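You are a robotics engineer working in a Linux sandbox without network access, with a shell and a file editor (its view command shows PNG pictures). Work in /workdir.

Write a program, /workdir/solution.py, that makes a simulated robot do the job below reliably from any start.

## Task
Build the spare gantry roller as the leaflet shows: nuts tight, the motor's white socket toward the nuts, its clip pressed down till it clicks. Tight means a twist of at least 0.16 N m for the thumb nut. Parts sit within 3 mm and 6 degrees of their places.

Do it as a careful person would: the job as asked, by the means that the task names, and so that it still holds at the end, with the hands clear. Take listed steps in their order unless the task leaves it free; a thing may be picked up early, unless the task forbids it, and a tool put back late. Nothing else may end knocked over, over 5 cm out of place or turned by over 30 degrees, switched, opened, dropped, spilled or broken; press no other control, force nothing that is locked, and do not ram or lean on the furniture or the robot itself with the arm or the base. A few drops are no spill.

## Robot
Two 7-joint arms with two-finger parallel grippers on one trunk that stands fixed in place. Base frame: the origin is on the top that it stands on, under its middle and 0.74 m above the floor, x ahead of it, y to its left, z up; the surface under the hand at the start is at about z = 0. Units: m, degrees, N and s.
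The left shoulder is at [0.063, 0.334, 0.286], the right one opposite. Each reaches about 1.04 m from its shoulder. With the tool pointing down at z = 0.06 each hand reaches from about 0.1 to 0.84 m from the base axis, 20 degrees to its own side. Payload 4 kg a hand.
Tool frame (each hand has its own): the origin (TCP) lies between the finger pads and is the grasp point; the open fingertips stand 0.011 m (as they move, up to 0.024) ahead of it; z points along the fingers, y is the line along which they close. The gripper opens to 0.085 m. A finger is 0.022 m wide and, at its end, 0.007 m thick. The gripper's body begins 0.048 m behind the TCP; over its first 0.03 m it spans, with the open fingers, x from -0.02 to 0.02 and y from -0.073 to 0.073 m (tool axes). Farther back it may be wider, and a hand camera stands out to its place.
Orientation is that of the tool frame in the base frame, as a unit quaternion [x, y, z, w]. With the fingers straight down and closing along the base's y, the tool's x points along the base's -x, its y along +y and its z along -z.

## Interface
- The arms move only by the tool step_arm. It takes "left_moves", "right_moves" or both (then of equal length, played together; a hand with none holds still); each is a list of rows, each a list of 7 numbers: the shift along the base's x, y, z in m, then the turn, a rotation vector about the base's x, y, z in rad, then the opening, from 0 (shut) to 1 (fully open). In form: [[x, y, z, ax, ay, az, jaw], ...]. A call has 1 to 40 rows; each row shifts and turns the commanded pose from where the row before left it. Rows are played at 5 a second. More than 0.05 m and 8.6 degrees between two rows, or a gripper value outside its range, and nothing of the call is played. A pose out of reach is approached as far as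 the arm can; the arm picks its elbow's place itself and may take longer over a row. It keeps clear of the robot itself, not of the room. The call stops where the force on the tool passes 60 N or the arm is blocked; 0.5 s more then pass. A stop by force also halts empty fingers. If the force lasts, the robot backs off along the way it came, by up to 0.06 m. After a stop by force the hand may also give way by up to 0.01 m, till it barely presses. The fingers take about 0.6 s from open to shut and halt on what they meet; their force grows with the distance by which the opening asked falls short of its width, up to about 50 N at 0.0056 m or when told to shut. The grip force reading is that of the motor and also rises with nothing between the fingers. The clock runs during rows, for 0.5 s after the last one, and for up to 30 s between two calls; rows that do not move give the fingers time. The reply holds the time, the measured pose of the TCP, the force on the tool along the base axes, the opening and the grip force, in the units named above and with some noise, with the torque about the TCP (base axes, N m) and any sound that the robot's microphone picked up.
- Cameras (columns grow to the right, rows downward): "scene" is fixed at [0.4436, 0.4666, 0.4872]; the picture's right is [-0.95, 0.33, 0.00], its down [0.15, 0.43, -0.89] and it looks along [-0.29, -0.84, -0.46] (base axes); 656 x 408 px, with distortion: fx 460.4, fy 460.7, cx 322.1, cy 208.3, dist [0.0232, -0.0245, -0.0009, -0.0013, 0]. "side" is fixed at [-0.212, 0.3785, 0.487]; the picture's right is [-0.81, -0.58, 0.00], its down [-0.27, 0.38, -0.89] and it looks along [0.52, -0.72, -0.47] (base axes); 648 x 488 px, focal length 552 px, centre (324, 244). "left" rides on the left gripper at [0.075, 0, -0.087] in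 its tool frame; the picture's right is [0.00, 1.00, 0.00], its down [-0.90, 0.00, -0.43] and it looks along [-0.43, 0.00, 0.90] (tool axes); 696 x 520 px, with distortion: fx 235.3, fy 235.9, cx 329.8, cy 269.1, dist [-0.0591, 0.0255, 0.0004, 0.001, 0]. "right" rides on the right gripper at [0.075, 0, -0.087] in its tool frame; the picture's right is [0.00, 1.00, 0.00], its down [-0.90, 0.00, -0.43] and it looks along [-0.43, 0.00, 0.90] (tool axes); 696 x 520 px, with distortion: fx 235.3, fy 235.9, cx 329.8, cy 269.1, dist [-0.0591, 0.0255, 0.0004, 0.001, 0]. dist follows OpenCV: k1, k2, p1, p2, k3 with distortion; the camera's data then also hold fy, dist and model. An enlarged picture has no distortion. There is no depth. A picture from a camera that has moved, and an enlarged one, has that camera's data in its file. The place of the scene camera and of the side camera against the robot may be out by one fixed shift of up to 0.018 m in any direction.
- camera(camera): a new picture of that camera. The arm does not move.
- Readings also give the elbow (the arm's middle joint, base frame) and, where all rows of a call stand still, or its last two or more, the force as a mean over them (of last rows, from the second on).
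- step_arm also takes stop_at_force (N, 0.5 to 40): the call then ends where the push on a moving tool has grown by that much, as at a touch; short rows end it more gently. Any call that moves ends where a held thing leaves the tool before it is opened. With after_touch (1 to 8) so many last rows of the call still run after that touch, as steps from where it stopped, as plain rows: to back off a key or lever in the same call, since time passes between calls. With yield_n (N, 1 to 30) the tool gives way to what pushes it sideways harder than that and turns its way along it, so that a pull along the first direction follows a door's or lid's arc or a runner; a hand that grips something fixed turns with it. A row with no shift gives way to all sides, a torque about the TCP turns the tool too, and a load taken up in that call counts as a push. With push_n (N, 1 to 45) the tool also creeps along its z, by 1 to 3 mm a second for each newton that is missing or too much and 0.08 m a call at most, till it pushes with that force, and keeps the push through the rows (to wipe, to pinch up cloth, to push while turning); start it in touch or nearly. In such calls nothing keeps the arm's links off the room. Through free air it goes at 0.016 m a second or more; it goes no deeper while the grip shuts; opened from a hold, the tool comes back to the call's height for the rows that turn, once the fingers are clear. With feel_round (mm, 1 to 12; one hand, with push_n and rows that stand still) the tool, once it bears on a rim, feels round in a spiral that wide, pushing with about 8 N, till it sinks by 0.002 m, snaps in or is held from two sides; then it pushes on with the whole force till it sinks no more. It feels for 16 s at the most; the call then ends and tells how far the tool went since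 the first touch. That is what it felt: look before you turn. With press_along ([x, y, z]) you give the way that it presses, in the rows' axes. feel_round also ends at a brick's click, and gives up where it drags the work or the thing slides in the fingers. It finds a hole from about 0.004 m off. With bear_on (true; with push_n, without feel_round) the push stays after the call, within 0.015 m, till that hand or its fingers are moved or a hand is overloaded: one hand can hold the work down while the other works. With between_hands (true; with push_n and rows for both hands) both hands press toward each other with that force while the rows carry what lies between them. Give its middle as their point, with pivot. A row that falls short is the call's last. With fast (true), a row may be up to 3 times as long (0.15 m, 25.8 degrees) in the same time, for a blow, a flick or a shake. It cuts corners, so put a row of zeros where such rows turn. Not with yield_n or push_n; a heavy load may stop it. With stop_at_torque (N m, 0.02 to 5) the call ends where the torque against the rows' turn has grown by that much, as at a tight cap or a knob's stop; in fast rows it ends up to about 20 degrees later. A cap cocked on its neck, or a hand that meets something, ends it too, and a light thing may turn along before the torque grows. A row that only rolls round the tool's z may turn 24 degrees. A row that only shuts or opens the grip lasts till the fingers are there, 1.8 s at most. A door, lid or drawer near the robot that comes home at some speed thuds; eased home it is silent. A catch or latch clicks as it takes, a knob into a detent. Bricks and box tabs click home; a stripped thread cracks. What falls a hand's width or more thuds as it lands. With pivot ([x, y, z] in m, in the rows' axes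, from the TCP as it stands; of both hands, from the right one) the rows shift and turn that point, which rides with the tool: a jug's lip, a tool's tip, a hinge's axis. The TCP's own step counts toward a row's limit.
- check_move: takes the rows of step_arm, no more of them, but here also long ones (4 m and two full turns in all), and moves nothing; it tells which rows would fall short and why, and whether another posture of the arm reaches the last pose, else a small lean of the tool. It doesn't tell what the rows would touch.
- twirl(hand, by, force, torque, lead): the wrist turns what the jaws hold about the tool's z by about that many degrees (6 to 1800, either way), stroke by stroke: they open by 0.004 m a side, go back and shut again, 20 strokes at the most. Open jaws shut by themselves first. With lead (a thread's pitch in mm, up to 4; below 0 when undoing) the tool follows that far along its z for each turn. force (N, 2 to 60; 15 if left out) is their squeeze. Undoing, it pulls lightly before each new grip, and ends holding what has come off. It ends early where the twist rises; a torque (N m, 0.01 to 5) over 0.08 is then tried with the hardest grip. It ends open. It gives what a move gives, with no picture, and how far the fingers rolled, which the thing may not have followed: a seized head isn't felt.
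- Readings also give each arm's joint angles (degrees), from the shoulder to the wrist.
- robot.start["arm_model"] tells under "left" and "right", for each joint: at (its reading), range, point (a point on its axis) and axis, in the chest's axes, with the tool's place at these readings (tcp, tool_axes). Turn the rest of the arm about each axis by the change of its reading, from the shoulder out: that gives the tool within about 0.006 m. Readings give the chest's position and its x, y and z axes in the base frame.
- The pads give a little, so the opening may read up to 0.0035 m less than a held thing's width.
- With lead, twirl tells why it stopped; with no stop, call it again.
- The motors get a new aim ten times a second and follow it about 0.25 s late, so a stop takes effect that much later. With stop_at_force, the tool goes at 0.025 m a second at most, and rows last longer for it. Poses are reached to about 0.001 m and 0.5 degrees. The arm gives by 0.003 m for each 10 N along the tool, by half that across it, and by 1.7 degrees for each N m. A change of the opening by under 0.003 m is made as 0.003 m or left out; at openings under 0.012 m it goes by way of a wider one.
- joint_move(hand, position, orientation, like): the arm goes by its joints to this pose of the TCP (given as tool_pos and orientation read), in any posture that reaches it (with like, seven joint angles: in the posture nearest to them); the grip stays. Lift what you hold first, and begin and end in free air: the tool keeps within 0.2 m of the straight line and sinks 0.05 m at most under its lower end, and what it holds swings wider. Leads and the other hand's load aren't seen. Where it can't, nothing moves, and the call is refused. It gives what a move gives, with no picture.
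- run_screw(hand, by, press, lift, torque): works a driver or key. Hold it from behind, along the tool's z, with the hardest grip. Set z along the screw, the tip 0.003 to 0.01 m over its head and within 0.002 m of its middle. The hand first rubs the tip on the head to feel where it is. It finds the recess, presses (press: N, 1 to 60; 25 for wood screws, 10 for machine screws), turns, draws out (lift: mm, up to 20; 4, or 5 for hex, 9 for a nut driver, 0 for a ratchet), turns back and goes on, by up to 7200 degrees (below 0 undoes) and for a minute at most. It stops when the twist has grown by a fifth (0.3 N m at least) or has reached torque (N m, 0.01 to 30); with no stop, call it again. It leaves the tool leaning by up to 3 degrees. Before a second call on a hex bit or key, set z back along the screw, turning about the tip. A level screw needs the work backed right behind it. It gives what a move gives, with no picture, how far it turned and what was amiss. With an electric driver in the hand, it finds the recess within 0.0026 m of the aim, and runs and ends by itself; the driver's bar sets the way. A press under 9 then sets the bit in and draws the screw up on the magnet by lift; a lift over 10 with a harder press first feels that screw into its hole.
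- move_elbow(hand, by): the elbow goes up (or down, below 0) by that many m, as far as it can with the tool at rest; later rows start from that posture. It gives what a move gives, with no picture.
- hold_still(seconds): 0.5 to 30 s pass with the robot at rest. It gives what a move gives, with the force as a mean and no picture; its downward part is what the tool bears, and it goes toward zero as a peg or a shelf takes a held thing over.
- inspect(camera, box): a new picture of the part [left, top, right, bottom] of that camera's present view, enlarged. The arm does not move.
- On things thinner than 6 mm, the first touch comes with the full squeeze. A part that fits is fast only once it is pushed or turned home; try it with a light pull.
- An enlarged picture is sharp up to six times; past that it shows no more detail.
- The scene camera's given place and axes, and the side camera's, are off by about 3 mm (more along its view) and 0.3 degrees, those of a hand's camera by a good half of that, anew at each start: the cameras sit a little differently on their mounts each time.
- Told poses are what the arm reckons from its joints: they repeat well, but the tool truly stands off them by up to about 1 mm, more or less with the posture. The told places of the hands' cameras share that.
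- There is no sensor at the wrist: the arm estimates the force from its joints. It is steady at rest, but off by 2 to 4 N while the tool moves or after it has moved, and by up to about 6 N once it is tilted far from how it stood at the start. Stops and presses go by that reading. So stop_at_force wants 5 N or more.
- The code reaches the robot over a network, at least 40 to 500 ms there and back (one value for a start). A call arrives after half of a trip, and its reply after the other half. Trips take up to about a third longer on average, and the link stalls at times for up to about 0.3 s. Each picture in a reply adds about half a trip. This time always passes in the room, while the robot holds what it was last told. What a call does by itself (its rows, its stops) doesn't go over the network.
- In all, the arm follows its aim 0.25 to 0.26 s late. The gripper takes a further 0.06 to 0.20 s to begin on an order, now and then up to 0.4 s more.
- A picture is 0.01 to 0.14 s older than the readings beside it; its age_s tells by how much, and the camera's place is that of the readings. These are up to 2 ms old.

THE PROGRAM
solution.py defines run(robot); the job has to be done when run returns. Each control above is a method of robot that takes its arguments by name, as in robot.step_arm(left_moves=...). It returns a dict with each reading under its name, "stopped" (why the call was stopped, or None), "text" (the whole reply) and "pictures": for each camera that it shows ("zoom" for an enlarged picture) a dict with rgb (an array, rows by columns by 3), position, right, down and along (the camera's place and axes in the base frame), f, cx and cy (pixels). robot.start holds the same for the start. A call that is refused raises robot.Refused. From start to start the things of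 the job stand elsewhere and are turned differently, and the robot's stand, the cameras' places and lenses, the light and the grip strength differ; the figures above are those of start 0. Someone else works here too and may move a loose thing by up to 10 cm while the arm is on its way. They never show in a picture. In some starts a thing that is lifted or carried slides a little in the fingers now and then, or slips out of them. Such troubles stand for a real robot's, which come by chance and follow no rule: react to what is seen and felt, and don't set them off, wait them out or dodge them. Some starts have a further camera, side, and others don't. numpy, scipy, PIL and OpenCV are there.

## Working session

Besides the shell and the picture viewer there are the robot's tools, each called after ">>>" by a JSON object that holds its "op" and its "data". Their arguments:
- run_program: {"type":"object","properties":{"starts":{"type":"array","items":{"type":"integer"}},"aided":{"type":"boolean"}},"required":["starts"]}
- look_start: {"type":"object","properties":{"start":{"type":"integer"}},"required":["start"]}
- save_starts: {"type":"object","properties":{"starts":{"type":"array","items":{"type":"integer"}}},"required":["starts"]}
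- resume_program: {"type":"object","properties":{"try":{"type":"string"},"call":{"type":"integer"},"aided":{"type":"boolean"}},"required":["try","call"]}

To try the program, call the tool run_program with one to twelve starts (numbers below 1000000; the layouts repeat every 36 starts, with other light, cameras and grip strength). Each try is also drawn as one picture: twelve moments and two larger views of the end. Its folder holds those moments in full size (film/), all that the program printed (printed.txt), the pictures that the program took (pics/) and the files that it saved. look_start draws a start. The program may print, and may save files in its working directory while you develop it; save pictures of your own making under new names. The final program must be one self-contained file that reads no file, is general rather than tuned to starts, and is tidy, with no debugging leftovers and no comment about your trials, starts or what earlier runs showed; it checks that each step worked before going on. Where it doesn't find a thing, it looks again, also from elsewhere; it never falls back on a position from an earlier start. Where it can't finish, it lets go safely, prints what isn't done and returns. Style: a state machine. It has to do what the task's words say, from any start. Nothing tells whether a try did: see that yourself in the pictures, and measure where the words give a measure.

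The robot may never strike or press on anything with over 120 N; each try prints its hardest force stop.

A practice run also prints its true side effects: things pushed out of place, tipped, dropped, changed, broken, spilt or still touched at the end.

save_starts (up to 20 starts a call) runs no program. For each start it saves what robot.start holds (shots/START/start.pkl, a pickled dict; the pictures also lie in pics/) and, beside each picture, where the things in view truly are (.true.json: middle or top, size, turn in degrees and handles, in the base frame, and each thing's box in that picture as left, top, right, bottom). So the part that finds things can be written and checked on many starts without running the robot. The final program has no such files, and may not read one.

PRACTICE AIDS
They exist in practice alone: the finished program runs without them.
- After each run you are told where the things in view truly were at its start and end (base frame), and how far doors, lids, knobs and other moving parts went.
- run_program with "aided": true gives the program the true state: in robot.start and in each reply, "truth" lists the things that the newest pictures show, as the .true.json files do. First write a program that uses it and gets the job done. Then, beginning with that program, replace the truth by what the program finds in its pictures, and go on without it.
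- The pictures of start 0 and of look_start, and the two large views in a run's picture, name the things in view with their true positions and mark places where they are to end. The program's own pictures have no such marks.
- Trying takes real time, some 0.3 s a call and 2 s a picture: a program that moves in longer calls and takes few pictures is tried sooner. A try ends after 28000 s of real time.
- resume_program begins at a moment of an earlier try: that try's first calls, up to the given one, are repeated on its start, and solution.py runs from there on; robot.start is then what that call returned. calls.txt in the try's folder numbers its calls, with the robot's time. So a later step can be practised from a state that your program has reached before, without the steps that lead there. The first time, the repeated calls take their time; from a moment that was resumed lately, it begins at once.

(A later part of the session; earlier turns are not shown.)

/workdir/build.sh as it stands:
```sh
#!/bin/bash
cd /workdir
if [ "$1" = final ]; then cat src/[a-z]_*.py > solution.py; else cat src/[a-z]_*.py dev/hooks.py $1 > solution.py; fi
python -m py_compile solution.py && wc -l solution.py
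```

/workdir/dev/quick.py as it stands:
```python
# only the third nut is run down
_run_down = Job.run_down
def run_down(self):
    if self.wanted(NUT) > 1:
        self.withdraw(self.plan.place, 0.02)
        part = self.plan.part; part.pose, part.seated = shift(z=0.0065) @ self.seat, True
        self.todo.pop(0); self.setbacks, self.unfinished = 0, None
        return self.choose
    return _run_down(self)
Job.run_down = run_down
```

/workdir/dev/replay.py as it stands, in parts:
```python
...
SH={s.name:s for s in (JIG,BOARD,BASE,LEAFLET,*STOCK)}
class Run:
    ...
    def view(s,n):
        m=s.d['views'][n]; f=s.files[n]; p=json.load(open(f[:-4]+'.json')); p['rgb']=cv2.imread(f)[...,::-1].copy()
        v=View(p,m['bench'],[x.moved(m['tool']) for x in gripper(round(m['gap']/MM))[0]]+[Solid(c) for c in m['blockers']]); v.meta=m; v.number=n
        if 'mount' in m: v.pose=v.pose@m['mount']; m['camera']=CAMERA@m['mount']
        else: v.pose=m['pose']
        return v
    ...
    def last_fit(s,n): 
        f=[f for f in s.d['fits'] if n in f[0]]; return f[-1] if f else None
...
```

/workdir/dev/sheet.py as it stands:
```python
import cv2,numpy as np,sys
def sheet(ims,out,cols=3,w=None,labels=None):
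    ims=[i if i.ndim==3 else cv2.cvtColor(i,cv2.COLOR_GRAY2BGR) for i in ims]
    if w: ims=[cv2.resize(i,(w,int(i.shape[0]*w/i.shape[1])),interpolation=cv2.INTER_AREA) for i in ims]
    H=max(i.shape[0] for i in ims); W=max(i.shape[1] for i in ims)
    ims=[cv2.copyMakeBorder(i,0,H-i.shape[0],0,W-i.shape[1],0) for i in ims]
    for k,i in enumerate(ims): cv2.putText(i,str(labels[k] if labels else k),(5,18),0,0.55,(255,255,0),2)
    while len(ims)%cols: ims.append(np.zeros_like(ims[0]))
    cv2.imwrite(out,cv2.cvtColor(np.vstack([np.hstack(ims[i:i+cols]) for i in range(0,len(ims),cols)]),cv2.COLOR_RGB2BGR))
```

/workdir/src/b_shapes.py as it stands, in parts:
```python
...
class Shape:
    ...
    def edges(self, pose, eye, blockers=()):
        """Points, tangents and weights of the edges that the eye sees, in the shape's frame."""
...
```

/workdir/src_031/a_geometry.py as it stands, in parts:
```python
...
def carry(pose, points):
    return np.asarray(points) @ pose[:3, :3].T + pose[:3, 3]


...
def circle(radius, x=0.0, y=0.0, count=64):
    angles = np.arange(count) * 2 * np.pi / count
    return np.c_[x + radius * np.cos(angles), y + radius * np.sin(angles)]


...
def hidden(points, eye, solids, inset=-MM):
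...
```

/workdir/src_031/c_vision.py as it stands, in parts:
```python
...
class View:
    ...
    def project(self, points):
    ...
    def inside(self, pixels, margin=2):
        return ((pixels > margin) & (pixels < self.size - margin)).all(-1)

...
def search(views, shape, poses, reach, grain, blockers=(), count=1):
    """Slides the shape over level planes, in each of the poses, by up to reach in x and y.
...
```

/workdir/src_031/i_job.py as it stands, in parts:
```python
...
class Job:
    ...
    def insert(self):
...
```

>>> {"op": "run_program", "data": {"starts": [103,104,86,105,89,38,109,95]}}

```text
start 103: the program ran to its end; ended at 1006 s after 416 calls; force stops 0; side effects: none; picture: runs/031_start103/film.png
truly, at the start (base frame, m): spacer middle [0.091, -0.043, 0.005], turned -28.0 degrees; spacer middle [0.222, 0.085, 0.005], turned -10.0 degrees; grooved wheel middle [0.377, -0.027, 0.007], turned 90.0 degrees; spacer middle [0.245, -0.081, 0.005], turned -43.0 degrees; spacer middle [0.367, -0.222, 0.005], turned 111.0 degrees; grooved wheel middle [0.395, -0.169, 0.007], turned 153.0 degrees; spacer middle [0.481, -0.081, 0.005], turned -142.0 degrees; spacer middle [0.291, -0.091, 0.005], turned 142.0 degrees; grooved wheel middle [0.188, -0.034, 0.007], turned 60.0 degrees; belt idler middle [0.283, -0.153, 0.006], turned 18.0 degrees; belt idler middle [0.231, -0.216, 0.006], turned -26.0 degrees; motor plate middle [0.219, -0.555, 0.025], turned 139.0 degrees; stepper motor middle [0.247, -0.788, 0.038], turned 62.0 degrees; thumb nut middle [0.346, -0.641, 0.009], turned -90.0 degrees; thumb nut middle [0.399, -0.387, 0.009], turned -71.0 degrees; thumb nut middle [0.062, -0.587, 0.009], turned -117.0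 degrees
truly, at the end (base frame, m): spacer middle [0.23, -0.329, 0.045], turned 3.0 degrees; spacer middle [0.281, -0.372, 0.045], turned -11.0 degrees; grooved wheel middle [0.23, -0.329, 0.033], turned 72.0 degrees; spacer middle [0.23, -0.329, 0.021], turned -28.0 degrees; spacer middle [0.282, -0.288, 0.021], turned 33.0 degrees; grooved wheel middle [0.282, -0.288, 0.033], turned 78.0 degrees; spacer middle [0.282, -0.288, 0.045], turned 141.0 degrees; spacer middle [0.281, -0.372, 0.021], turned 145.0 degrees; grooved wheel middle [0.281, -0.372, 0.033], turned 61.0 degrees; belt idler middle [0.308, -0.316, 0.037], turned -12.0 degrees; belt idler middle [0.307, -0.344, 0.037], turned -40.0 degrees; motor plate middle [0.284, -0.33, 0.061], turned -91.0 degrees; stepper motor middle [0.326, -0.33, 0.067], turned -91.0 degrees; thumb nut middle [0.281, -0.372, 0.067], turned 18.0 degrees; thumb nut middle [0.282, -0.288, 0.067], turned -152.0 degrees; thumb nut middle [0.23, -0.329, 0.067], turned -96.0 degrees
The gantry roller is built.

start 104: the program ran to its end; ended at 900 s after 415 calls; force stops 0; side effects: none; picture: runs/031_start104/film.png
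truly, at the start (base frame, m): spacer middle [0.339, -0.062, 0.005], turned 41.0 degrees; spacer middle [0.355, -0.108, 0.005], turned 153.0 degrees; grooved wheel middle [0.124, -0.163, 0.007], turned 109.0 degrees; spacer middle [0.199, -0.047, 0.005], turned 5.0 degrees; spacer middle [0.142, -0.21, 0.005], turned -86.0 degrees; grooved wheel middle [0.203, -0.107, 0.007], turned -176.0 degrees; spacer middle [0.348, 0.039, 0.005], turned 88.0 degrees; spacer middle [0.066, -0.063, 0.005], turned -129.0 degrees; grooved wheel middle [0.097, 0.026, 0.007], turned 64.0 degrees; belt idler middle [0.272, -0.099, 0.006], turned -162.0 degrees; belt idler middle [0.384, -0.147, 0.006], turned -61.0 degrees; motor plate middle [0.367, -0.493, 0.02], turned -179.0 degrees; stepper motor middle [0.074, -0.626, 0.038], turned -156.0 degrees; thumb nut middle [0.354, -0.352, 0.009], turned -61.0 degrees; thumb nut middle [0.137, -0.351, 0.009], turned -161.0 degrees; thumb nut middle [0.144, -0.261, 0.009], turned 160.0 degrees
truly, at the end (base frame, m): spacer middle [0.28, -0.272, 0.021], turned 26.0 degrees; spacer middle [0.282, -0.188, 0.021], turned -177.0 degrees; grooved wheel middle [0.281, -0.272, 0.033], turned 118.0 degrees; spacer middle [0.23, -0.229, 0.021], turned -9.0 degrees; spacer middle [0.282, -0.188, 0.045], turned -94.0 degrees; grooved wheel middle [0.282, -0.188, 0.033], turned 95.0 degrees; spacer middle [0.28, -0.272, 0.045], turned 10.0 degrees; grooved wheel middle [0.23, -0.229, 0.033], turned 89.0 degrees; belt idler middle [0.307, -0.244, 0.037], turned 157.0 degrees; belt idler middle [0.308, -0.216, 0.037], turned -34.0 degrees; motor plate middle [0.284, -0.23, 0.061], turned -91.0 degrees; stepper motor middle [0.326, -0.231, 0.067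], turned -91.0 degrees; thumb nut middle [0.282, -0.188, 0.067], turned -117.0 degrees; thumb nut middle [0.23, -0.229, 0.067], turned 84.0 degrees; thumb nut middle [0.28, -0.272, 0.067], turned 90.0 degrees; motor clip middle [0.329, -0.231, 0.083], turned -91.0 degrees
The gantry roller is built.

start 86: the program ran to its end; ended at 1006 s after 444 calls; force stops 0; side effects: none; picture: runs/031_start86/film.png
truly, at the start (base frame, m): spacer middle [0.332, -0.004, 0.005], turned 6.0 degrees; spacer middle [0.387, 0.048, 0.005], turned 121.0 degrees; grooved wheel middle [0.28, 0.236, 0.007], turned -122.0 degrees; spacer middle [0.284, 0.155, 0.005], turned -153.0 degrees; spacer middle [0.123, -0.047, 0.005], turned -158.0 degrees; grooved wheel middle [0.34, 0.116, 0.007], turned -177.0 degrees; spacer middle [0.162, 0.282, 0.005], turned -121.0 degrees; spacer middle [0.114, 0.034, 0.005], turned 124.0 degrees; grooved wheel middle [0.368, 0.253, 0.007], turned -59.0 degrees; belt idler middle [0.107, 0.12, 0.006], turned 25.0 degrees; belt idler middle [0.007, 0.142, 0.006], turned -144.0 degrees; motor plate middle [0.155, -0.141, 0.025], turned -122.0 degrees; stepper motor middle [0.357, -0.107, 0.038], turned -102.0 degrees; thumb nut middle [0.293, -0.267, 0.009], turned -90.0 degrees; thumb nut middle [0.348, -0.262, 0.009], turned -133.0 degrees; thumb nut middle [0.373, -0.341, 0.009], turned -162.0 degrees
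truly, at the end (base frame, m): spacer middle [0.231, 0.062, 0.021], turned 5.0 degrees; spacer middle [0.232, 0.062, 0.045], turned 133.0 degrees; grooved wheel middle [0.18, 0.021, 0.033], turned -119.0 degrees; spacer middle [0.231, -0.022, 0.021], turned -155.0 degrees; spacer middle [0.18, 0.021, 0.021], turned -149.0 degrees; grooved wheel middle [0.231, 0.062, 0.033], turned 166.0 degrees; spacer middle [0.231, -0.022, 0.045], turned 160.0 degrees; spacer middle [0.18, 0.021, 0.045], turned 122.0 degrees; grooved wheel middle [0.231, -0.022, 0.033], turned -31.0 degrees; belt idler middle [0.258, 0.006, 0.037], turned -54.0 degrees; motor plate middle [0.234, 0.021, 0.061], turned -90.0 degrees; stepper motor middle [0.277, 0.02, 0.067], turned -90.0 degrees; thumb nut middle [0.18, 0.021, 0.067], turned 177.0 degrees; thumb nut middle [0.232, 0.062, 0.067], turned -159.0 degrees; thumb nut middle [0.231, -0.022, 0.067], turned -145.0 degrees; motor clip middle [0.279, 0.02, 0.083], turned -90.0 degrees
bring: the right arm was stopped: stopped (right hand): the held thing left the tool; the commanded pose is now the measured one
verify: the idler is not on its seat
The gantry roller is built.

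start 105: the program ran to its end; ended at 981 s after 425 calls; force stops 0; side effects: none; picture: runs/031_start105/film.png
truly, at the start (base frame, m): spacer middle [0.073, -0.037, 0.005], turned 88.0 degrees; spacer middle [0.307, -0.035, 0.005], turned 15.0 degrees; grooved wheel middle [0.352, 0.347, 0.007], turned -77.0 degrees; spacer middle [0.099, 0.077, 0.005], turned -89.0 degrees; spacer middle [0.297, 0.182, 0.005], turned -56.0 degrees; grooved wheel middle [0.175, 0.215, 0.007], turned 133.0 degrees; spacer middle [0.374, 0.071, 0.005], turned -167.0 degrees; spacer middle [0.292, 0.241, 0.005], turned -138.0 degrees; grooved wheel middle [0.356, 0.164, 0.007], turned 165.0 degrees; belt idler middle [0.227, 0.199, 0.006], turned 84.0 degrees; belt idler middle [0.349, 0.286, 0.006], turned 163.0 degrees; motor plate middle [0.254, -0.158, 0.022], turned -120.0 degrees; stepper motor middle [0.461, -0.267, 0.038], turned -40.0 degrees; thumb nut middle [0.03, -0.186, 0.009], turned -136.0 degrees; thumb nut middle [0.004, -0.096, 0.009], turned 22.0 degrees; thumb nut middle [0.408, -0.116, 0.009], turned -147.0 degrees
truly, at the end (base frame, m): spacer middle [0.232, 0.112, 0.021], turned 30.0 degrees; grooved wheel middle [0.18, 0.071, 0.033], turned -136.0 degrees; spacer middle [0.18, 0.071, 0.021], turned -91.0 degrees; spacer middle [0.231, 0.028, 0.021], turned -56.0 degrees; grooved wheel middle [0.232, 0.112, 0.033], turned 162.0 degrees; spacer middle [0.232, 0.112, 0.045], turned 176.0 degrees; spacer middle [0.231, 0.028, 0.045], turned -108.0 degrees; grooved wheel middle [0.231, 0.029, 0.033], turned 163.0 degrees; belt idler middle [0.258, 0.084, 0.037], turned 68.0 degrees; belt idler middle [0.257, 0.056,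 0.037], turned 143.0 degrees; motor plate middle [0.234, 0.071, 0.061], turned -90.0 degrees; stepper motor middle [0.276, 0.07, 0.067], turned -90.0 degrees; thumb nut middle [0.231, 0.028, 0.067], turned -174.0 degrees; thumb nut middle [0.18, 0.071, 0.067], turned -21.0 degrees; thumb nut middle [0.232, 0.112, 0.067], turned 172.0 degrees; motor clip middle [0.279, 0.07, 0.083], turned -90.0 degrees
pick: the fingers did not get the idler
The gantry roller is built.

start 89: the program ran to its end; ended at 985 s after 403 calls; force stops 0; side effects: none; picture: runs/031_start89/film.png
truly, at the start (base frame, m): spacer middle [0.312, 0.411, 0.005], turned -164.0 degrees; spacer middle [0.182, 0.14, 0.005], turned 103.0 degrees; grooved wheel middle [0.211, 0.412, 0.007], turned 168.0 degrees; spacer middle [0.092, 0.13, 0.005], turned -91.0 degrees; spacer middle [0.307, 0.303, 0.005], turned -39.0 degrees; grooved wheel middle [0.421, 0.537, 0.007], turned -96.0 degrees; spacer middle [0.396, 0.429, 0.005], turned 142.0 degrees; spacer middle [0.316, 0.545, 0.005], turned -130.0 degrees; grooved wheel middle [0.073, 0.228, 0.007], turned -133.0 degrees; belt idler middle [0.327, 0.452, 0.006], turned 158.0 degrees; belt idler middle [0.191, 0.467, 0.006], turned -26.0 degrees; motor plate middle [0.144, -0.065, 0.02], turned 74.0 degrees; stepper motor middle [0.395, -0.238, 0.038], turned -141.0 degrees; thumb nut middle [0.505, -0.074, 0.009], turned 169.0 degrees; thumb nut middle [0.336, -0.167, 0.009], turned -144.0 degrees; thumb nut middle [0.392, 0.137, 0.009], turned -174.0 degrees
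truly, at the end (base frame, m): spacer middle [0.281, 0.212, 0.045], turned -132.0 degrees; grooved wheel middle [0.281, 0.128, 0.033], turned 119.0 degrees; spacer middle [0.23, 0.17, 0.021], turned -106.0 degrees; spacer middle [0.281, 0.128, 0.021], turned -42.0 degrees; grooved wheel middle [0.23, 0.17, 0.033], turned -151.0 degrees; spacer middle [0.281, 0.128, 0.045], turned 170.0 degrees; spacer middle [0.23, 0.17, 0.045], turned -46.0 degrees; grooved wheel middle [0.282, 0.212, 0.033], turned 137.0 degrees; belt idler middle [0.308, 0.156, 0.037], turned 37.0 degrees; belt idler middle [0.308, 0.184, 0.037], turned -12.0 degrees; motor plate middle [0.284, 0.17, 0.061], turned -90.0 degrees; stepper motor middle [0.326, 0.17, 0.067], turned -90.0 degrees; thumb nut middle [0.281, 0.128, 0.067], turned 115.0 degrees; thumb nut middle [0.23, 0.17, 0.067], turned 124.0 degrees; thumb nut middle [0.282, 0.212, 0.067], turned 29.0 degrees; motor clip middle [0.329, 0.17, 0.083], turned 90.0 degrees
The gantry roller is built.

start 38: the program ran to its end; ended at 859 s after 392 calls; force stops 0; side effects: none; picture: runs/031_start38/film.png
truly, at the start (base frame, m): spacer middle [0.374, 0.512, 0.005], turned 54.0 degrees; spacer middle [0.211, 0.349, 0.005], turned -10.0 degrees; grooved wheel middle [0.316, 0.394, 0.007], turned -143.0 degrees; spacer middle [0.159, 0.168, 0.005], turned -160.0 degrees; spacer middle [0.208, 0.265, 0.005], turned 23.0 degrees; grooved wheel middle [0.096, 0.223, 0.007], turned -47.0 degrees; spacer middle [0.214, 0.459, 0.005], turned -71.0 degrees; spacer middle [0.107, 0.507, 0.005], turned -39.0 degrees; grooved wheel middle [0.398, 0.399, 0.007], turned 170.0 degrees; belt idler middle [0.253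, 0.431, 0.006], turned -110.0 degrees; belt idler middle [0.313, 0.481, 0.006], turned -18.0 degrees; motor plate middle [0.172, -0.055, 0.011], turned -171.0 degrees; stepper motor middle [0.113, 0.087, 0.038], turned 33.0 degrees; thumb nut middle [0.356, -0.108, 0.009], turned 131.0 degrees; thumb nut middle [0.445, -0.161, 0.009], turned -131.0 degrees; thumb nut middle [0.451, -0.089, 0.009], turned 156.0 degrees
truly, at the end (base frame, m): spacer middle [0.23, 0.171, 0.045], turned 133.0 degrees; spacer middle [0.23, 0.171, 0.021], turned -21.0 degrees; grooved wheel middle [0.281, 0.128, 0.033], turned -159.0 degrees; spacer middle [0.281, 0.128, 0.021], turned 171.0 degrees; spacer middle [0.282, 0.212, 0.021], turned 5.0 degrees; grooved wheel middle [0.282, 0.212, 0.033], turned -61.0 degrees; spacer middle [0.282, 0.212, 0.045], turned -58.0 degrees; spacer middle [0.281, 0.128, 0.045], turned -29.0 degrees; grooved wheel middle [0.23, 0.171, 0.033], turned 174.0 degrees; belt idler middle [0.308, 0.184, 0.037], turned -73.0 degrees; belt idler middle [0.307, 0.156, 0.037], turned -152.0 degrees; motor plate middle [0.284, 0.17, 0.061], turned -90.0 degrees; stepper motor middle [0.326, 0.171, 0.067], turned -90.0 degrees; thumb nut middle [0.282, 0.212, 0.067], turned 25.0 degrees; thumb nut middle [0.23, 0.171, 0.067], turned -152.0 degrees; thumb nut middle [0.281, 0.128, 0.067], turned 131.0 degrees
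The gantry roller is built.

start 109: the program ran to its end; ended at 948 s after 432 calls; force stops 0; side effects: none; picture: runs/031_start109/film.png
truly, at the start (base frame, m): spacer middle [0.183, -0.148, 0.005], turned 95.0 degrees; spacer middle [0.305, -0.146, 0.005], turned 9.0 degrees; grooved wheel middle [0.17, 0.361, 0.007], turned -73.0 degrees; spacer middle [0.382, 0.273, 0.005], turned -146.0 degrees; spacer middle [0.282, 0.115, 0.005], turned -171.0 degrees; grooved wheel middle [0.089, 0.014, 0.007], turned 85.0 degrees; spacer middle [0.275, 0.283, 0.005], turned -26.0 degrees; spacer middle [0.339, 0.207, 0.005], turned -130.0 degrees; grooved wheel middle [0.229, 0.208, 0.007], turned 77.0 degrees; belt idler middle [0.106, 0.091, 0.006], turned 100.0 degrees; belt idler middle [0.33, 0.151, 0.006], turned -64.0 degrees; motor plate middle [0.09, 0.172, 0.011], turned 37.0 degrees; stepper motor middle [0.113, -0.143, 0.038], turned 82.0 degrees; thumb nut middle [0.194, -0.488, 0.009], turned -144.0 degrees; thumb nut middle [0.136, -0.239, 0.009], turned -13.0 degrees; thumb nut middle [0.343, -0.262, 0.009], turned 70.0 degrees
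truly, at the end (base frame, m): spacer middle [0.18, -0.029, 0.021], turned 93.0 degrees; spacer middle [0.232, 0.012, 0.021], turned 38.0 degrees; grooved wheel middle [0.231, -0.072, 0.033], turned -31.0 degrees; spacer middle [0.18, -0.029, 0.045], turned -152.0 degrees; spacer middle [0.231, -0.072, 0.021], turned 172.0 degrees; grooved wheel middle [0.18, -0.029, 0.033], turned 98.0 degrees; spacer middle [0.231, -0.072, 0.045], turned -47.0 degrees; spacer middle [0.232, 0.012, 0.045], turned -131.0 degrees; grooved wheel middle [0.232, 0.012, 0.033], turned 91.0 degrees; belt idler middle [0.258, -0.016, 0.037], turned 67.0 degrees; belt idler middle [0.257, -0.044, 0.037], turned -67.0 degrees; motor plate middle [0.234, -0.029, 0.061], turned -90.0 degrees; stepper motor middle [0.276, -0.029, 0.067], turned -90.0 degrees; thumb nut middle [0.231, -0.072, 0.067], turned 5.0 degrees; thumb nut middle [0.18, -0.029, 0.067], turned 141.0 degrees; thumb nut middle [0.232, 0.012, 0.067], turned 73.0 degrees
bring: the right arm was stopped: stopped (right hand): the held thing left the tool; the commanded pose is now the measured one
The gantry roller is built.

start 95: the program ran to its end; ended at 904 s after 414 calls; force stops 0; side effects: none; picture: runs/031_start95/film.png
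truly, at the start (base frame, m): spacer middle [0.184, -0.086, 0.005], turned -65.0 degrees; spacer middle [0.306, 0.238, 0.005], turned -92.0 degrees; grooved wheel middle [0.203, 0.194, 0.007], turned 109.0 degrees; spacer middle [0.221, 0.073, 0.005], turned 51.0 degrees; spacer middle [0.14, -0.12, 0.005], turned 127.0 degrees; grooved wheel middle [0.083, 0.119, 0.007], turned -44.0 degrees; spacer middle [0.397, 0.193, 0.005], turned -144.0 degrees; spacer middle [0.486, 0.251, 0.005], turned -154.0 degrees; grooved wheel middle [0.276, 0.097, 0.007], turned -150.0 degrees; belt idler middle [0.401, 0.126, 0.006], turned -14.0 degrees; belt idler middle [0.247, 0.256, 0.006], turned -50.0 degrees; motor plate middle [0.33, -0.229, 0.025], turned -105.0 degrees; stepper motor middle [0.556, -0.335, 0.038], turned 170.0 degrees; thumb nut middle [0.512, -0.276, 0.009], turned 86.0 degrees; thumb nut middle [0.401, -0.349, 0.009], turned 161.0 degrees; thumb nut middle [0.044, -0.164, 0.009], turned -40.0 degrees
truly, at the end (base frame, m): spacer middle [0.282, 0.012, 0.021], turned -83.0 degrees; spacer middle [0.28, -0.072, 0.045], turned -105.0 degrees; grooved wheel middle [0.28, -0.072, 0.033], turned 61.0 degrees; spacer middle [0.28, -0.072, 0.021], turned 43.0 degrees; spacer middle [0.23, -0.029, 0.021], turned 144.0 degrees; grooved wheel middle [0.23, -0.029, 0.033], turned -69.0 degrees; spacer middle [0.282, 0.012, 0.045], turned -145.0 degrees; spacer middle [0.23, -0.029, 0.045], turned -121.0 degrees; grooved wheel middle [0.282, 0.012, 0.033], turned -135.0 degrees; belt idler middle [0.307, -0.044, 0.037], turned -39.0 degrees; belt idler middle [0.308, -0.016, 0.037], turned -67.0 degrees; motor plate middle [0.284, -0.03, 0.061], turned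 -91.0 degrees; stepper motor middle [0.326, -0.03, 0.067], turned -90.0 degrees; thumb nut middle [0.281, -0.072, 0.067], turned -78.0 degrees; thumb nut middle [0.282, 0.012, 0.067], turned 165.0 degrees; thumb nut middle [0.23, -0.029, 0.067], turned -54.0 degrees
The gantry roller is built.
```

```bash
cd /workdir && cp -r src src_031 && dev/sum.sh 031_start103 031_start104 031_start86 031_start105 031_start89 031_start38 031_start109 031_start95; ls runs/031_start103/film
```

```text
--- /workdir/runs/031_start103
#26 idler/r/p-15/c12 #39 idler/r/p-30/c16 #51 spacer/r/p-15/c15 (feel) #64 spacer/r/p-15/c15 #76 spacer/r/p-30/c22 #88 wheel/r/p-15/c9 #101 wheel/r/p-15/c11 #113 wheel/r/p-15/c20 #125 spacer/r/p-15/c23 #140 spacer/r/p-15/c23 #152 spacer/r/p-30/c30 #164 plate/r/p-15/c11 #177 nut/r/p0/c16 #229 nut/r/p0/c18 #281 nut/r/p-15/c51 ASIDE #293 nut/l/p0/c25 
#295 t712.7 r1722 REFUSED joint_move was refused: it found no way there; nothing moved [0.27206612281718573, -0.30362039264782925, 0.19806296729085587] [ 71.  49.  -0. 
#296 t715.3 r1724 REFUSED joint_move was refused: it found no way there; nothing moved [0.27206612281718573, -0.30362039264782925, 0.19806296729085587] [ 71.  49.  -0. 
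#297 t717.9 r1726 REFUSED joint_move was refused: it found no way there; nothing moved [0.27206612281718573, -0.30362039264782925, 0.19806296729085587] [ 71.  49.  -0. 
#298 t719.4 r1727 REFUSED joint_move was refused: it found no way there; nothing moved [0.27206612281718573, -0.30362039264782925, 0.19806296729085587] [ 71.  49.  -0. 
#377 motor/r/p0/c17 #391 clip/r/p-45/c35 
#408 t1000.5 r2742 heard: snap
#411 t1004.1 r2759 == finish
#412 t1006.0 r2760 MAXRSS 236
 #412 t1006.0 r2760
--- /workdir/runs/031_start104
#25 idler/r/p0/c14 #38 idler/r/p0/c12 #50 spacer/r/p0/c17 #62 spacer/r/p-15/c15 #74 spacer/r/p-15/c18 #86 wheel/r/p-15/c8 #99 wheel/r/p-30/c14 #111 wheel/r/p-30/c16 #123 spacer/r/p-30/c24 #136 spacer/r/p-15/c21 #148 spacer/r/p-45/c32 #160 plate/r/p0/c12 (seat [0. 0. 0. 0. 0. 0.] sup0.00 seen0.00) #173 nut/r/p0/c9 #225 nut/r/p-45/c50 ASIDE #236 nut/r/p0/c15 #287 nut/r/p-45/c63 ASIDE #298 nut/l/p0/c26 #377 motor/r/p0/c13 #392 clip/r/p-45/c35 
#397 t863.1 r2337 REFUSED joint_move was refused: it found no way there; nothing moved [0.3429517506475066, -0.2307208682399425, 0.21820496281854385] [11. 37. -0. 88. -
#410 t895.3 r2429 heard: snap
#413 t898.5 r2442 == finish
#414 t900.0 r2443 MAXRSS 249
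 #414 t900.0 r2443
--- /workdir/runs/031_start86
#26 idler/r/p0/c7 
#34 t89.2 r118 TROUBLE in bring : the right arm was stopped: stopped (right hand): the held thing left the tool; the commanded pose is now the measured one
#37 t92.0 r120 on_seat idler False [-0.4 -0.4 -0.  -0.  -0.   0.7] [0.17 0.   0.84]
#40 t98.9 r125 on_seat idler False [ 2.  -1.6  0.2  0.1 -0.1  0.2] [0.16 0.15 0.88]
#43 t105.9 r130 on_seat idler False [-0.5 -0.2  0.5 -0.1 -0.   0.2] [0.16 0.   0.84]
#43 t105.9 r130 TROUBLE in verify : the idler is not on its seat
#43 t105.9 r130 == seek
#47 idler/r/p0/c91 ASIDE #58 idler/r/p0/c9 (feel) #72 idler/r/p45/c38 (held idler [-0.3  0.3  1.3  0.1  7.6  0.1] sup0.92 col0.50 seen0.79) (feel) #86 spacer/r/p0/c13 #98 spacer/r/p0/c9 #110 spacer/r/p0/c15 #122 wheel/r/p0/c4 #135 wheel/r/p0/c6 #147 wheel/r/p0/c17 #160 spacer/r/p0/c15 #173 spacer/r/p-15/c25 #185 spacer/r/p-15/c25 #198 plate/r/p-15/c17 #212 nut/r/p0/c7 #264 nut/r/p0/c6 #316 nut/r/p0/c23 #385 motor/r/p0/c4 #398 clip/l/p90/c82 ASIDE #422 clip/r/p-45/c43 
#440 t1000.8 r2557 heard: snap
#443 t1004.1 r2574 == finish
#444 t1005.7 r2575 MAXRSS 490
 #444 t1005.7 r2575
--- /workdir/runs/031_start105
#25 idler/r/p0/c7 
#32 t88.5 r110 TROUBLE in pick : the fingers did not get the idler
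#32 t88.5 r110 == seek
#36 idler/r/p0/c7 #49 idler/r/p0/c9 #61 spacer/r/p0/c10 #73 spacer/r/p0/c9 #85 spacer/r/p-15/c13 #97 wheel/r/p0/c4 #110 wheel/r/p0/c4 #122 wheel/l/p0/c37 (feel) #146 spacer/l/p0/c18 #159 spacer/l/p15/c21 #171 spacer/l/p30/c30 (seat [0. 0. 0. 0. 0. 0.] sup0.00 seen0.00) #183 plate/l/p0/c6 #196 nut/l/p0/c6 #248 nut/l/p0/c10 #300 nut/l/p0/c18 (held nut [-0.7 -0.  -3.  -0.2 -0.3  0. ] sup0.82 col0.83 seen0.91) #374 motor/r/p0/c11 #388 clip/l/p-90/c61 ASIDE #402 clip/r/p-45/c38 
#421 t976.1 r2677 heard: snap
#424 t979.5 r2694 == finish
#425 t981.3 r2695 MAXRSS 411
 #425 t981.3 r2695
--- /workdir/runs/031_start89
#24 idler/r/p30/c18 #37 idler/r/p-30/c19 #50 spacer/r/p0/c13 #63 spacer/r/p0/c10 #75 spacer/r/p0/c8 #87 wheel/r/p-15/c10 #101 wheel/r/p15/c10 #113 wheel/r/p45/c25 
#119 t286.0 r311 REFUSED joint_move was refused: it found no way there; nothing moved [0.2198838831786452, 0.16972293021171636, 0.29109044733063894] [  75.   36.  -36.
#128 spacer/r/p-15/c23 #142 spacer/r/p-30/c27 #154 spacer/r/p-45/c33 #167 plate/r/p-30/c20 #181 nut/r/p0/c6 #233 nut/r/p0/c4 #285 nut/r/p0/c7 #358 motor/r/p0/c5 #371 clip/r/p-90/c50 ASIDE #381 clip/r/p-45/c24 
#398 t978.8 r2865 heard: snap
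#401 t982.8 r2885 == finish
#402 t985.0 r2886 MAXRSS 405
 #402 t985.0 r2886
--- /workdir/runs/031_start38
#23 idler/r/p15/c13 #37 idler/r/p-30/c20 #50 spacer/r/p15/c18 (feel) #64 spacer/r/p0/c8 #76 spacer/r/p0/c14 #88 wheel/r/p-15/c10 #101 wheel/r/p15/c10 #113 wheel/r/p30/c15 #125 spacer/r/p-30/c28 #138 spacer/r/p-45/c31 #151 spacer/r/p-45/c33 #164 plate/r/p0/c7 #177 nut/r/p0/c5 #229 nut/r/p0/c5 #281 nut/r/p0/c6 #349 motor/r/p0/c9 #362 clip/r/p-65/c66 ASIDE #372 clip/r/p-45/c27 
#388 t854.0 r2470 heard: snap
#391 t857.3 r2485 == finish
#392 t858.7 r2486 MAXRSS 433
 #392 t858.7 r2486
--- /workdir/runs/031_start109
#28 idler/r/p0/c9 #41 idler/r/p0/c7 #53 spacer/r/p0/c10 #65 spacer/r/p0/c9 #77 spacer/r/p-15/c17 (feel) #90 wheel/r/p0/c4 #103 wheel/r/p-15/c14 #115 wheel/r/p-30/c16 #127 spacer/r/p0/c17 #140 spacer/r/p0/c19 #152 spacer/r/p0/c20 #164 plate/r/p0/c9 #177 nut/r/p0/c8 #234 nut/r/p15/c33 ASIDE #245 nut/r/p0/c7 #296 nut/r/p-30/c43 ASIDE #308 nut/r/p0/c4 #372 motor/r/p-30/c24 
#379 t833.3 r2372 TROUBLE in bring : the right arm was stopped: stopped (right hand): the held thing left the tool; the commanded pose is now the measured one
#381 t836.0 r2374 == seek
#385 motor/r/p-15/c17 #399 clip/r/p-65/c71 ASIDE #411 clip/r/p-45/c32 
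#428 t943.3 r2562 heard: snap
#431 t946.4 r2575 == finish
#432 t947.8 r2576 MAXRSS 457
 #432 t947.8 r2576
--- /workdir/runs/031_start95
#25 idler/r/p0/c7 #38 idler/r/p0/c7 (held idler [-0.7  0.1 -3.   0.1  0.5  0. ] sup0.78 col0.50 seen0.77) #50 spacer/r/p-15/c18 #62 spacer/r/p0/c13 #74 spacer/r/p-15/c14 #86 wheel/r/p0/c3 #99 wheel/r/p0/c4 #111 wheel/r/p0/c4 #123 spacer/r/p0/c18 #136 spacer/r/p0/c18 #148 spacer/r/p0/c23 #160 plate/r/p0/c5 #173 nut/r/p0/c7 #225 nut/r/p0/c20 #281 nut/l/p0/c24 #361 motor/r/p0/c10 #377 clip/l/p-115/c65 ASIDE #390 clip/r/p-45/c37 
#396 t863.7 r2353 REFUSED joint_move was refused: it found no way there; nothing moved [0.31335719009136076, -0.03005423612768532, 0.2181936251495617] [ 82.  16.  -2. 1
#409 t899.3 r2442 heard: snap
#412 t902.8 r2457 == finish
#413 t904.4 r2458 MAXRSS 502
 #413 t904.4 r2458
00_0s.png
01_53s.png
02_88s.png
03_131s.png
04_177s.png
05_250s.png
06_314s.png
07_441s.png
08_552s.png
09_764s.png
10_895s.png
11_1006s.png
```

View /workdir/runs/031_start103/film.png

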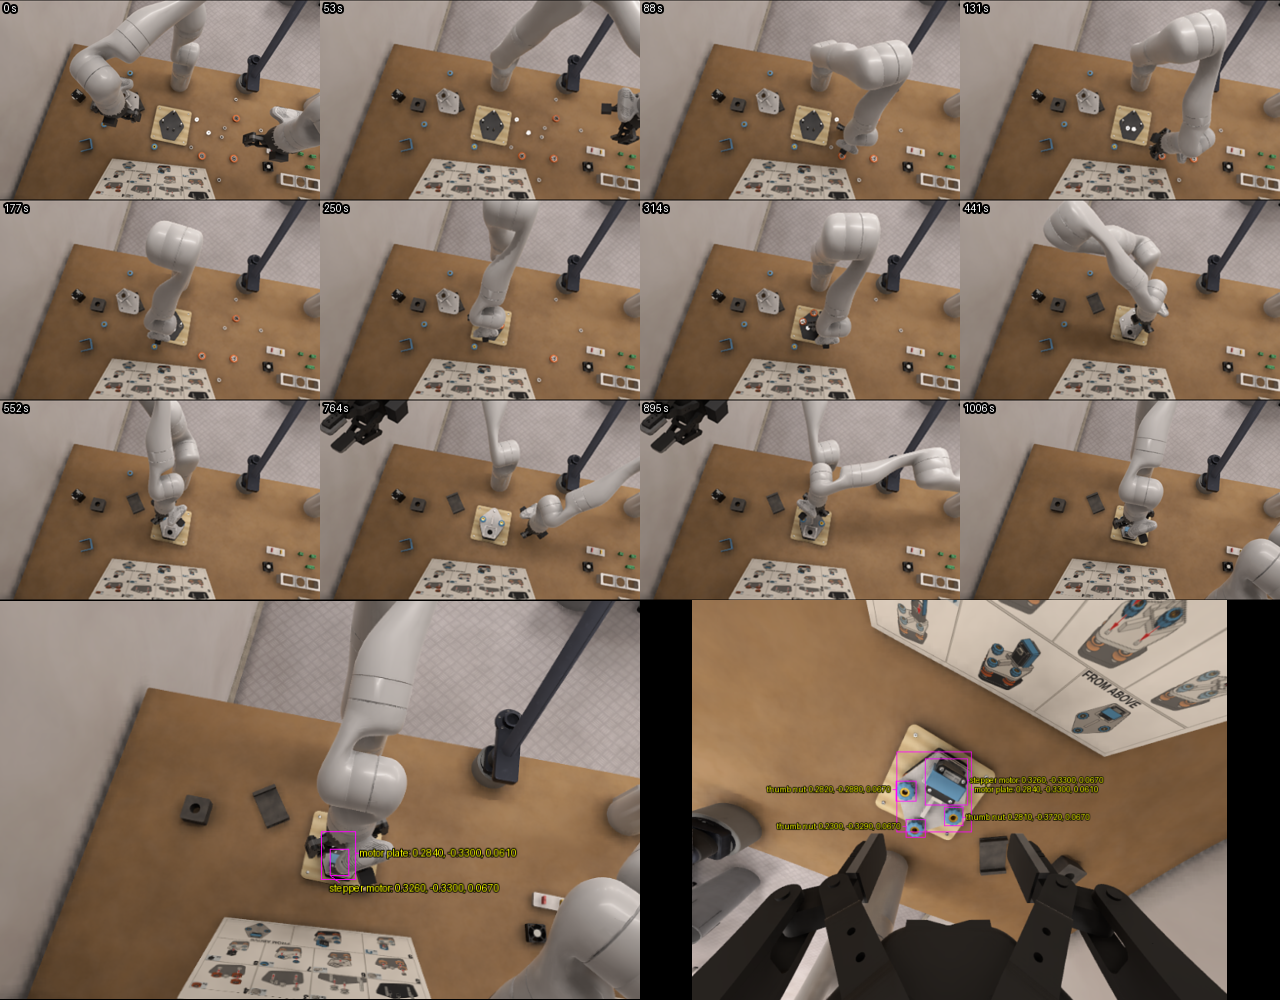

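```bash
cd /workdir && cat > dev/ends.py <<'E'
"""last close-up of each run + tightening twists"""
import sys,glob,os,re,cv2
sys.path.insert(0,'/workdir/dev')
from sheet import sheet
ims=[];lab=[]
for d in sorted(glob.glob('/workdir/runs/%s*'%sys.argv[1])):
    f=sorted(glob.glob(d+'/pics/*.png'),key=lambda f:int(os.path.basename(f).split('_')[0]))[-1]
    ims.append(cv2.imread(f)[...,::-1].copy()); lab.append(d.split('start')[-1])
    if os.path.exists(d+'/log.txt'):
        out=[];on=False
        for l in open(d+'/log.txt'):
            if l.startswith('=='):
                on=l.startswith('== tighten')
                if on: out.append([])
            m=re.search(r' T\[(.*?)\]',l)
            if on and m: out[-1].append(float(m[1].split(',')[2]))
        print(lab[-1],'twists',[max(o,default=0) for o in out], 'snap' if 'heard: snap' in open(d+'/log.txt').read() else 'NO SNAP')
sheet(ims,'/workdir/view/a.png',4,w=440,labels=lab)
E
python dev/ends.py 031; grep -n -B8 -A8 "sup0.00 seen0.00" runs/031_start105/log.txt | cut -c1-230
```

```text
103 twists [0.44, 0.39, 0.42] snap
104 twists [0.53, 0.55, 0.39] snap
105 twists [0.33, 0.52, 0.44] snap
109 twists [0.52, 0.45, 0.46] snap
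38 twists [0.32, 0.29, 0.43] snap
86 twists [0.34, 0.39, 0.41] snap
89 twists [0.63, 0.55, 0.54] snap
95 twists [0.38, 0.4, 0.38] snap
335-#175 t387.1 r436 cpu0.0 step_arm left  2rows d[0. 0. 0.] jaw0.0 -> [ 79.4 -39.3  28.3] F[1.0, -2.7, -0.2] gap15.6 gf33 q[ 64  46  -4 108 -28  48 149]
336-#176 t389.2 r438 cpu0.0 step_arm left  7rows d[36.4 -8.5 80. ] jaw0.0 -> [117.  -47.7 107.9] F[2.2, -1.4, -0.9] gap15.6 gf33 q[ 62  38  -2 102 -24  62 145]
337-== bring
338-#177 t391.0 r440 cpu0.0 joint_move left  -> [186.6  69.7 114.1] F[-0.1, -1.6, 0.5] gap15.6 gf32 q[ 43  30   1 117 -24  58 155] off0
339-== aim
340-#178 t391.0 r441 cpu0.0 inspect left
341-held spacer [-0.6  0.   0.8  0.   0.1  0. ] sup0.74 col0.91 seen0.92
342-#179 t391.0 r442 cpu0.2 inspect left
343:seat [0. 0. 0. 0. 0. 0.] sup0.00 seen0.00
344-== insert
345-#180 t395.7 r448 cpu0.0 step_arm left {'stop_at_force': 6} 15rows d[ -0.2  -0.  -45.5] jaw0.0 -> [186.1  69.4  68.3] F[1.5, -2.6, 1.0] gap15.6 gf33 q[ 42  37  -1 119 -26  50 158]
346-inserted [ 0.1  0.3 -0.8  0.   0.   0.1] entry 25.6
347-== release
348-#181 t397.0 r451 cpu0.0 step_arm left  2rows d[0. 0. 0.] jaw28.0 -> [186.1  69.4  68.2] F[1.5, -2.7, 0.2] gap27.6 gf0 q[ 42  37  -1 119 -26  50 158] T[0.21, 0.25, -0.11]
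349-#182 t398.9 r452 cpu0.0 step_arm left  6rows d[ 0.   0.  65.5] jaw28.0 -> [186.   69.2 134. ] F[2.0, -2.7, -0.2] gap27.6 gf0 q[ 42  28  -1 116 -23  60 153] T[0.29, 0.37, -0.23]
350-== verify
351-#183 t398.9 r453 cpu0.0 inspect left
```

View /workdir/view/a.png

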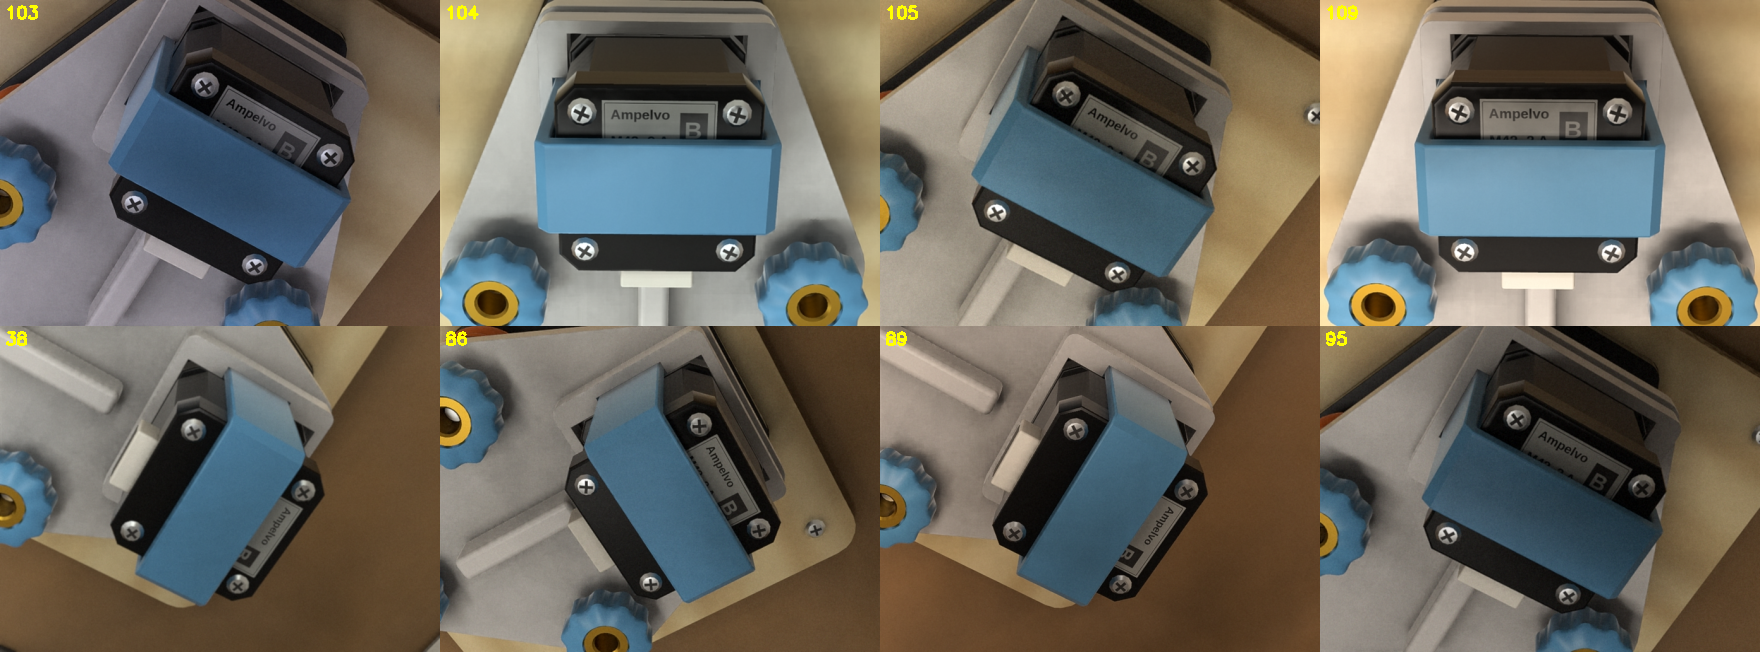

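```bash
cd /workdir && grep -n -B3 "sup0.00 seen0.00" runs/031_start104/log.txt | cut -c1-150; cat > /tmp/t.py <<'E'
import sys; sys.path.insert(0,'/workdir/dev')
from replay import *
ims=[]
for name,n in (('031_start105',179),('031_start104',169)):
    r=Run(name)
    while n not in r.files or r.last_fit(n)[6]>0: n-=1
    v=r.view(n); f=r.last_fit(n); print(name,n,f[1],f[4:],len(v.blockers))
    sh=SH[f[1]]; P,_,w=sh.edges(f[2],v.eye); W=carry(f[2],P)
    print('inside',v.inside(v.project(W),4).mean(), [ (i,int(hidden(W,v.eye,[b]).sum())) for i,b in enumerate(v.blockers) if hidden(W,v.eye,[b]).any()], len(W))
    im=v.rgb.copy()
    for u in v.project(W): cv2.circle(im,tuple(map(int,u)),2,(0,255,0),-1)
    ims.append(im)
sheet(ims,'/workdir/view/a.png',2)
E
python /tmp/t.py
```

```text
333-#168 t331.9 r395 cpu0.0 inspect right
334-held plate [ 0.5  0.   0.1  0.  -0.   0. ] sup0.83 col1.00 seen0.87
335-#169 t331.9 r396 cpu0.3 inspect right
336:seat [0. 0. 0. 0. 0. 0.] sup0.00 seen0.00
031_start105 179 base (0.0, 0.0, 0.0) 29
inside 1.0 [(0, 63), (1, 8), (2, 15), (3, 23), (4, 39), (5, 56), (7, 8), (8, 14), (9, 21), (10, 39), (11, 61)] 190
031_start104 169 base (0.0, 0.0, 0.0) 29
inside 1.0 [(1, 8), (2, 14), (3, 12), (7, 8), (8, 13), (9, 13)] 197
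```

View /workdir/view/a.png

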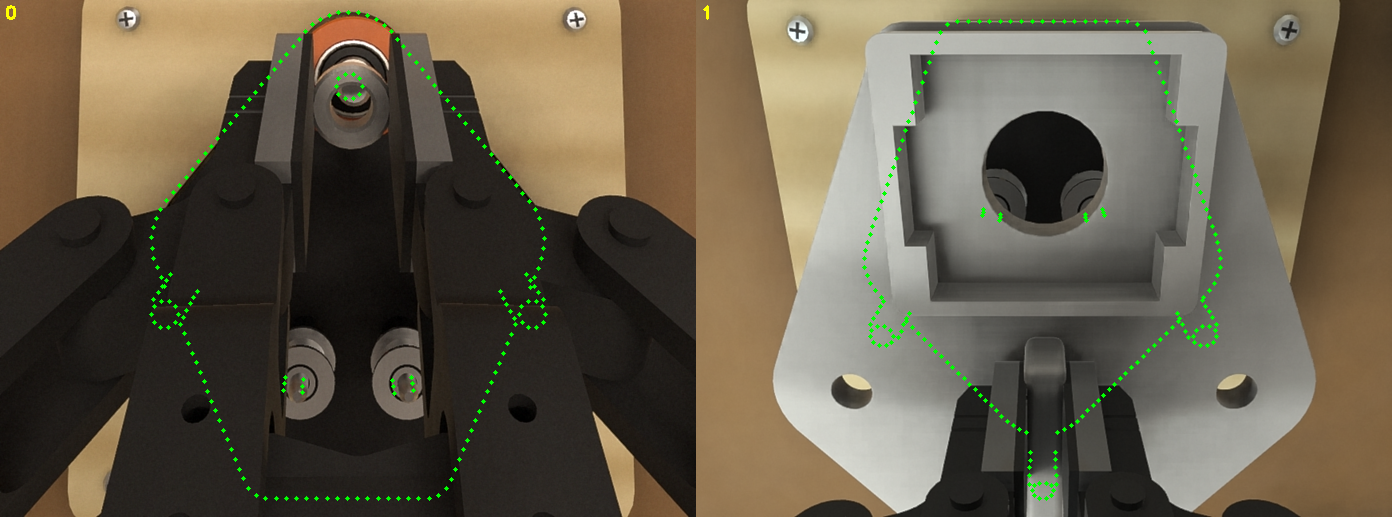

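```bash
cd /workdir && cat dev/drops.py dev/quick.py > /tmp/x.py && ./build.sh /tmp/x.py
```

```text
2499 solution.py
```

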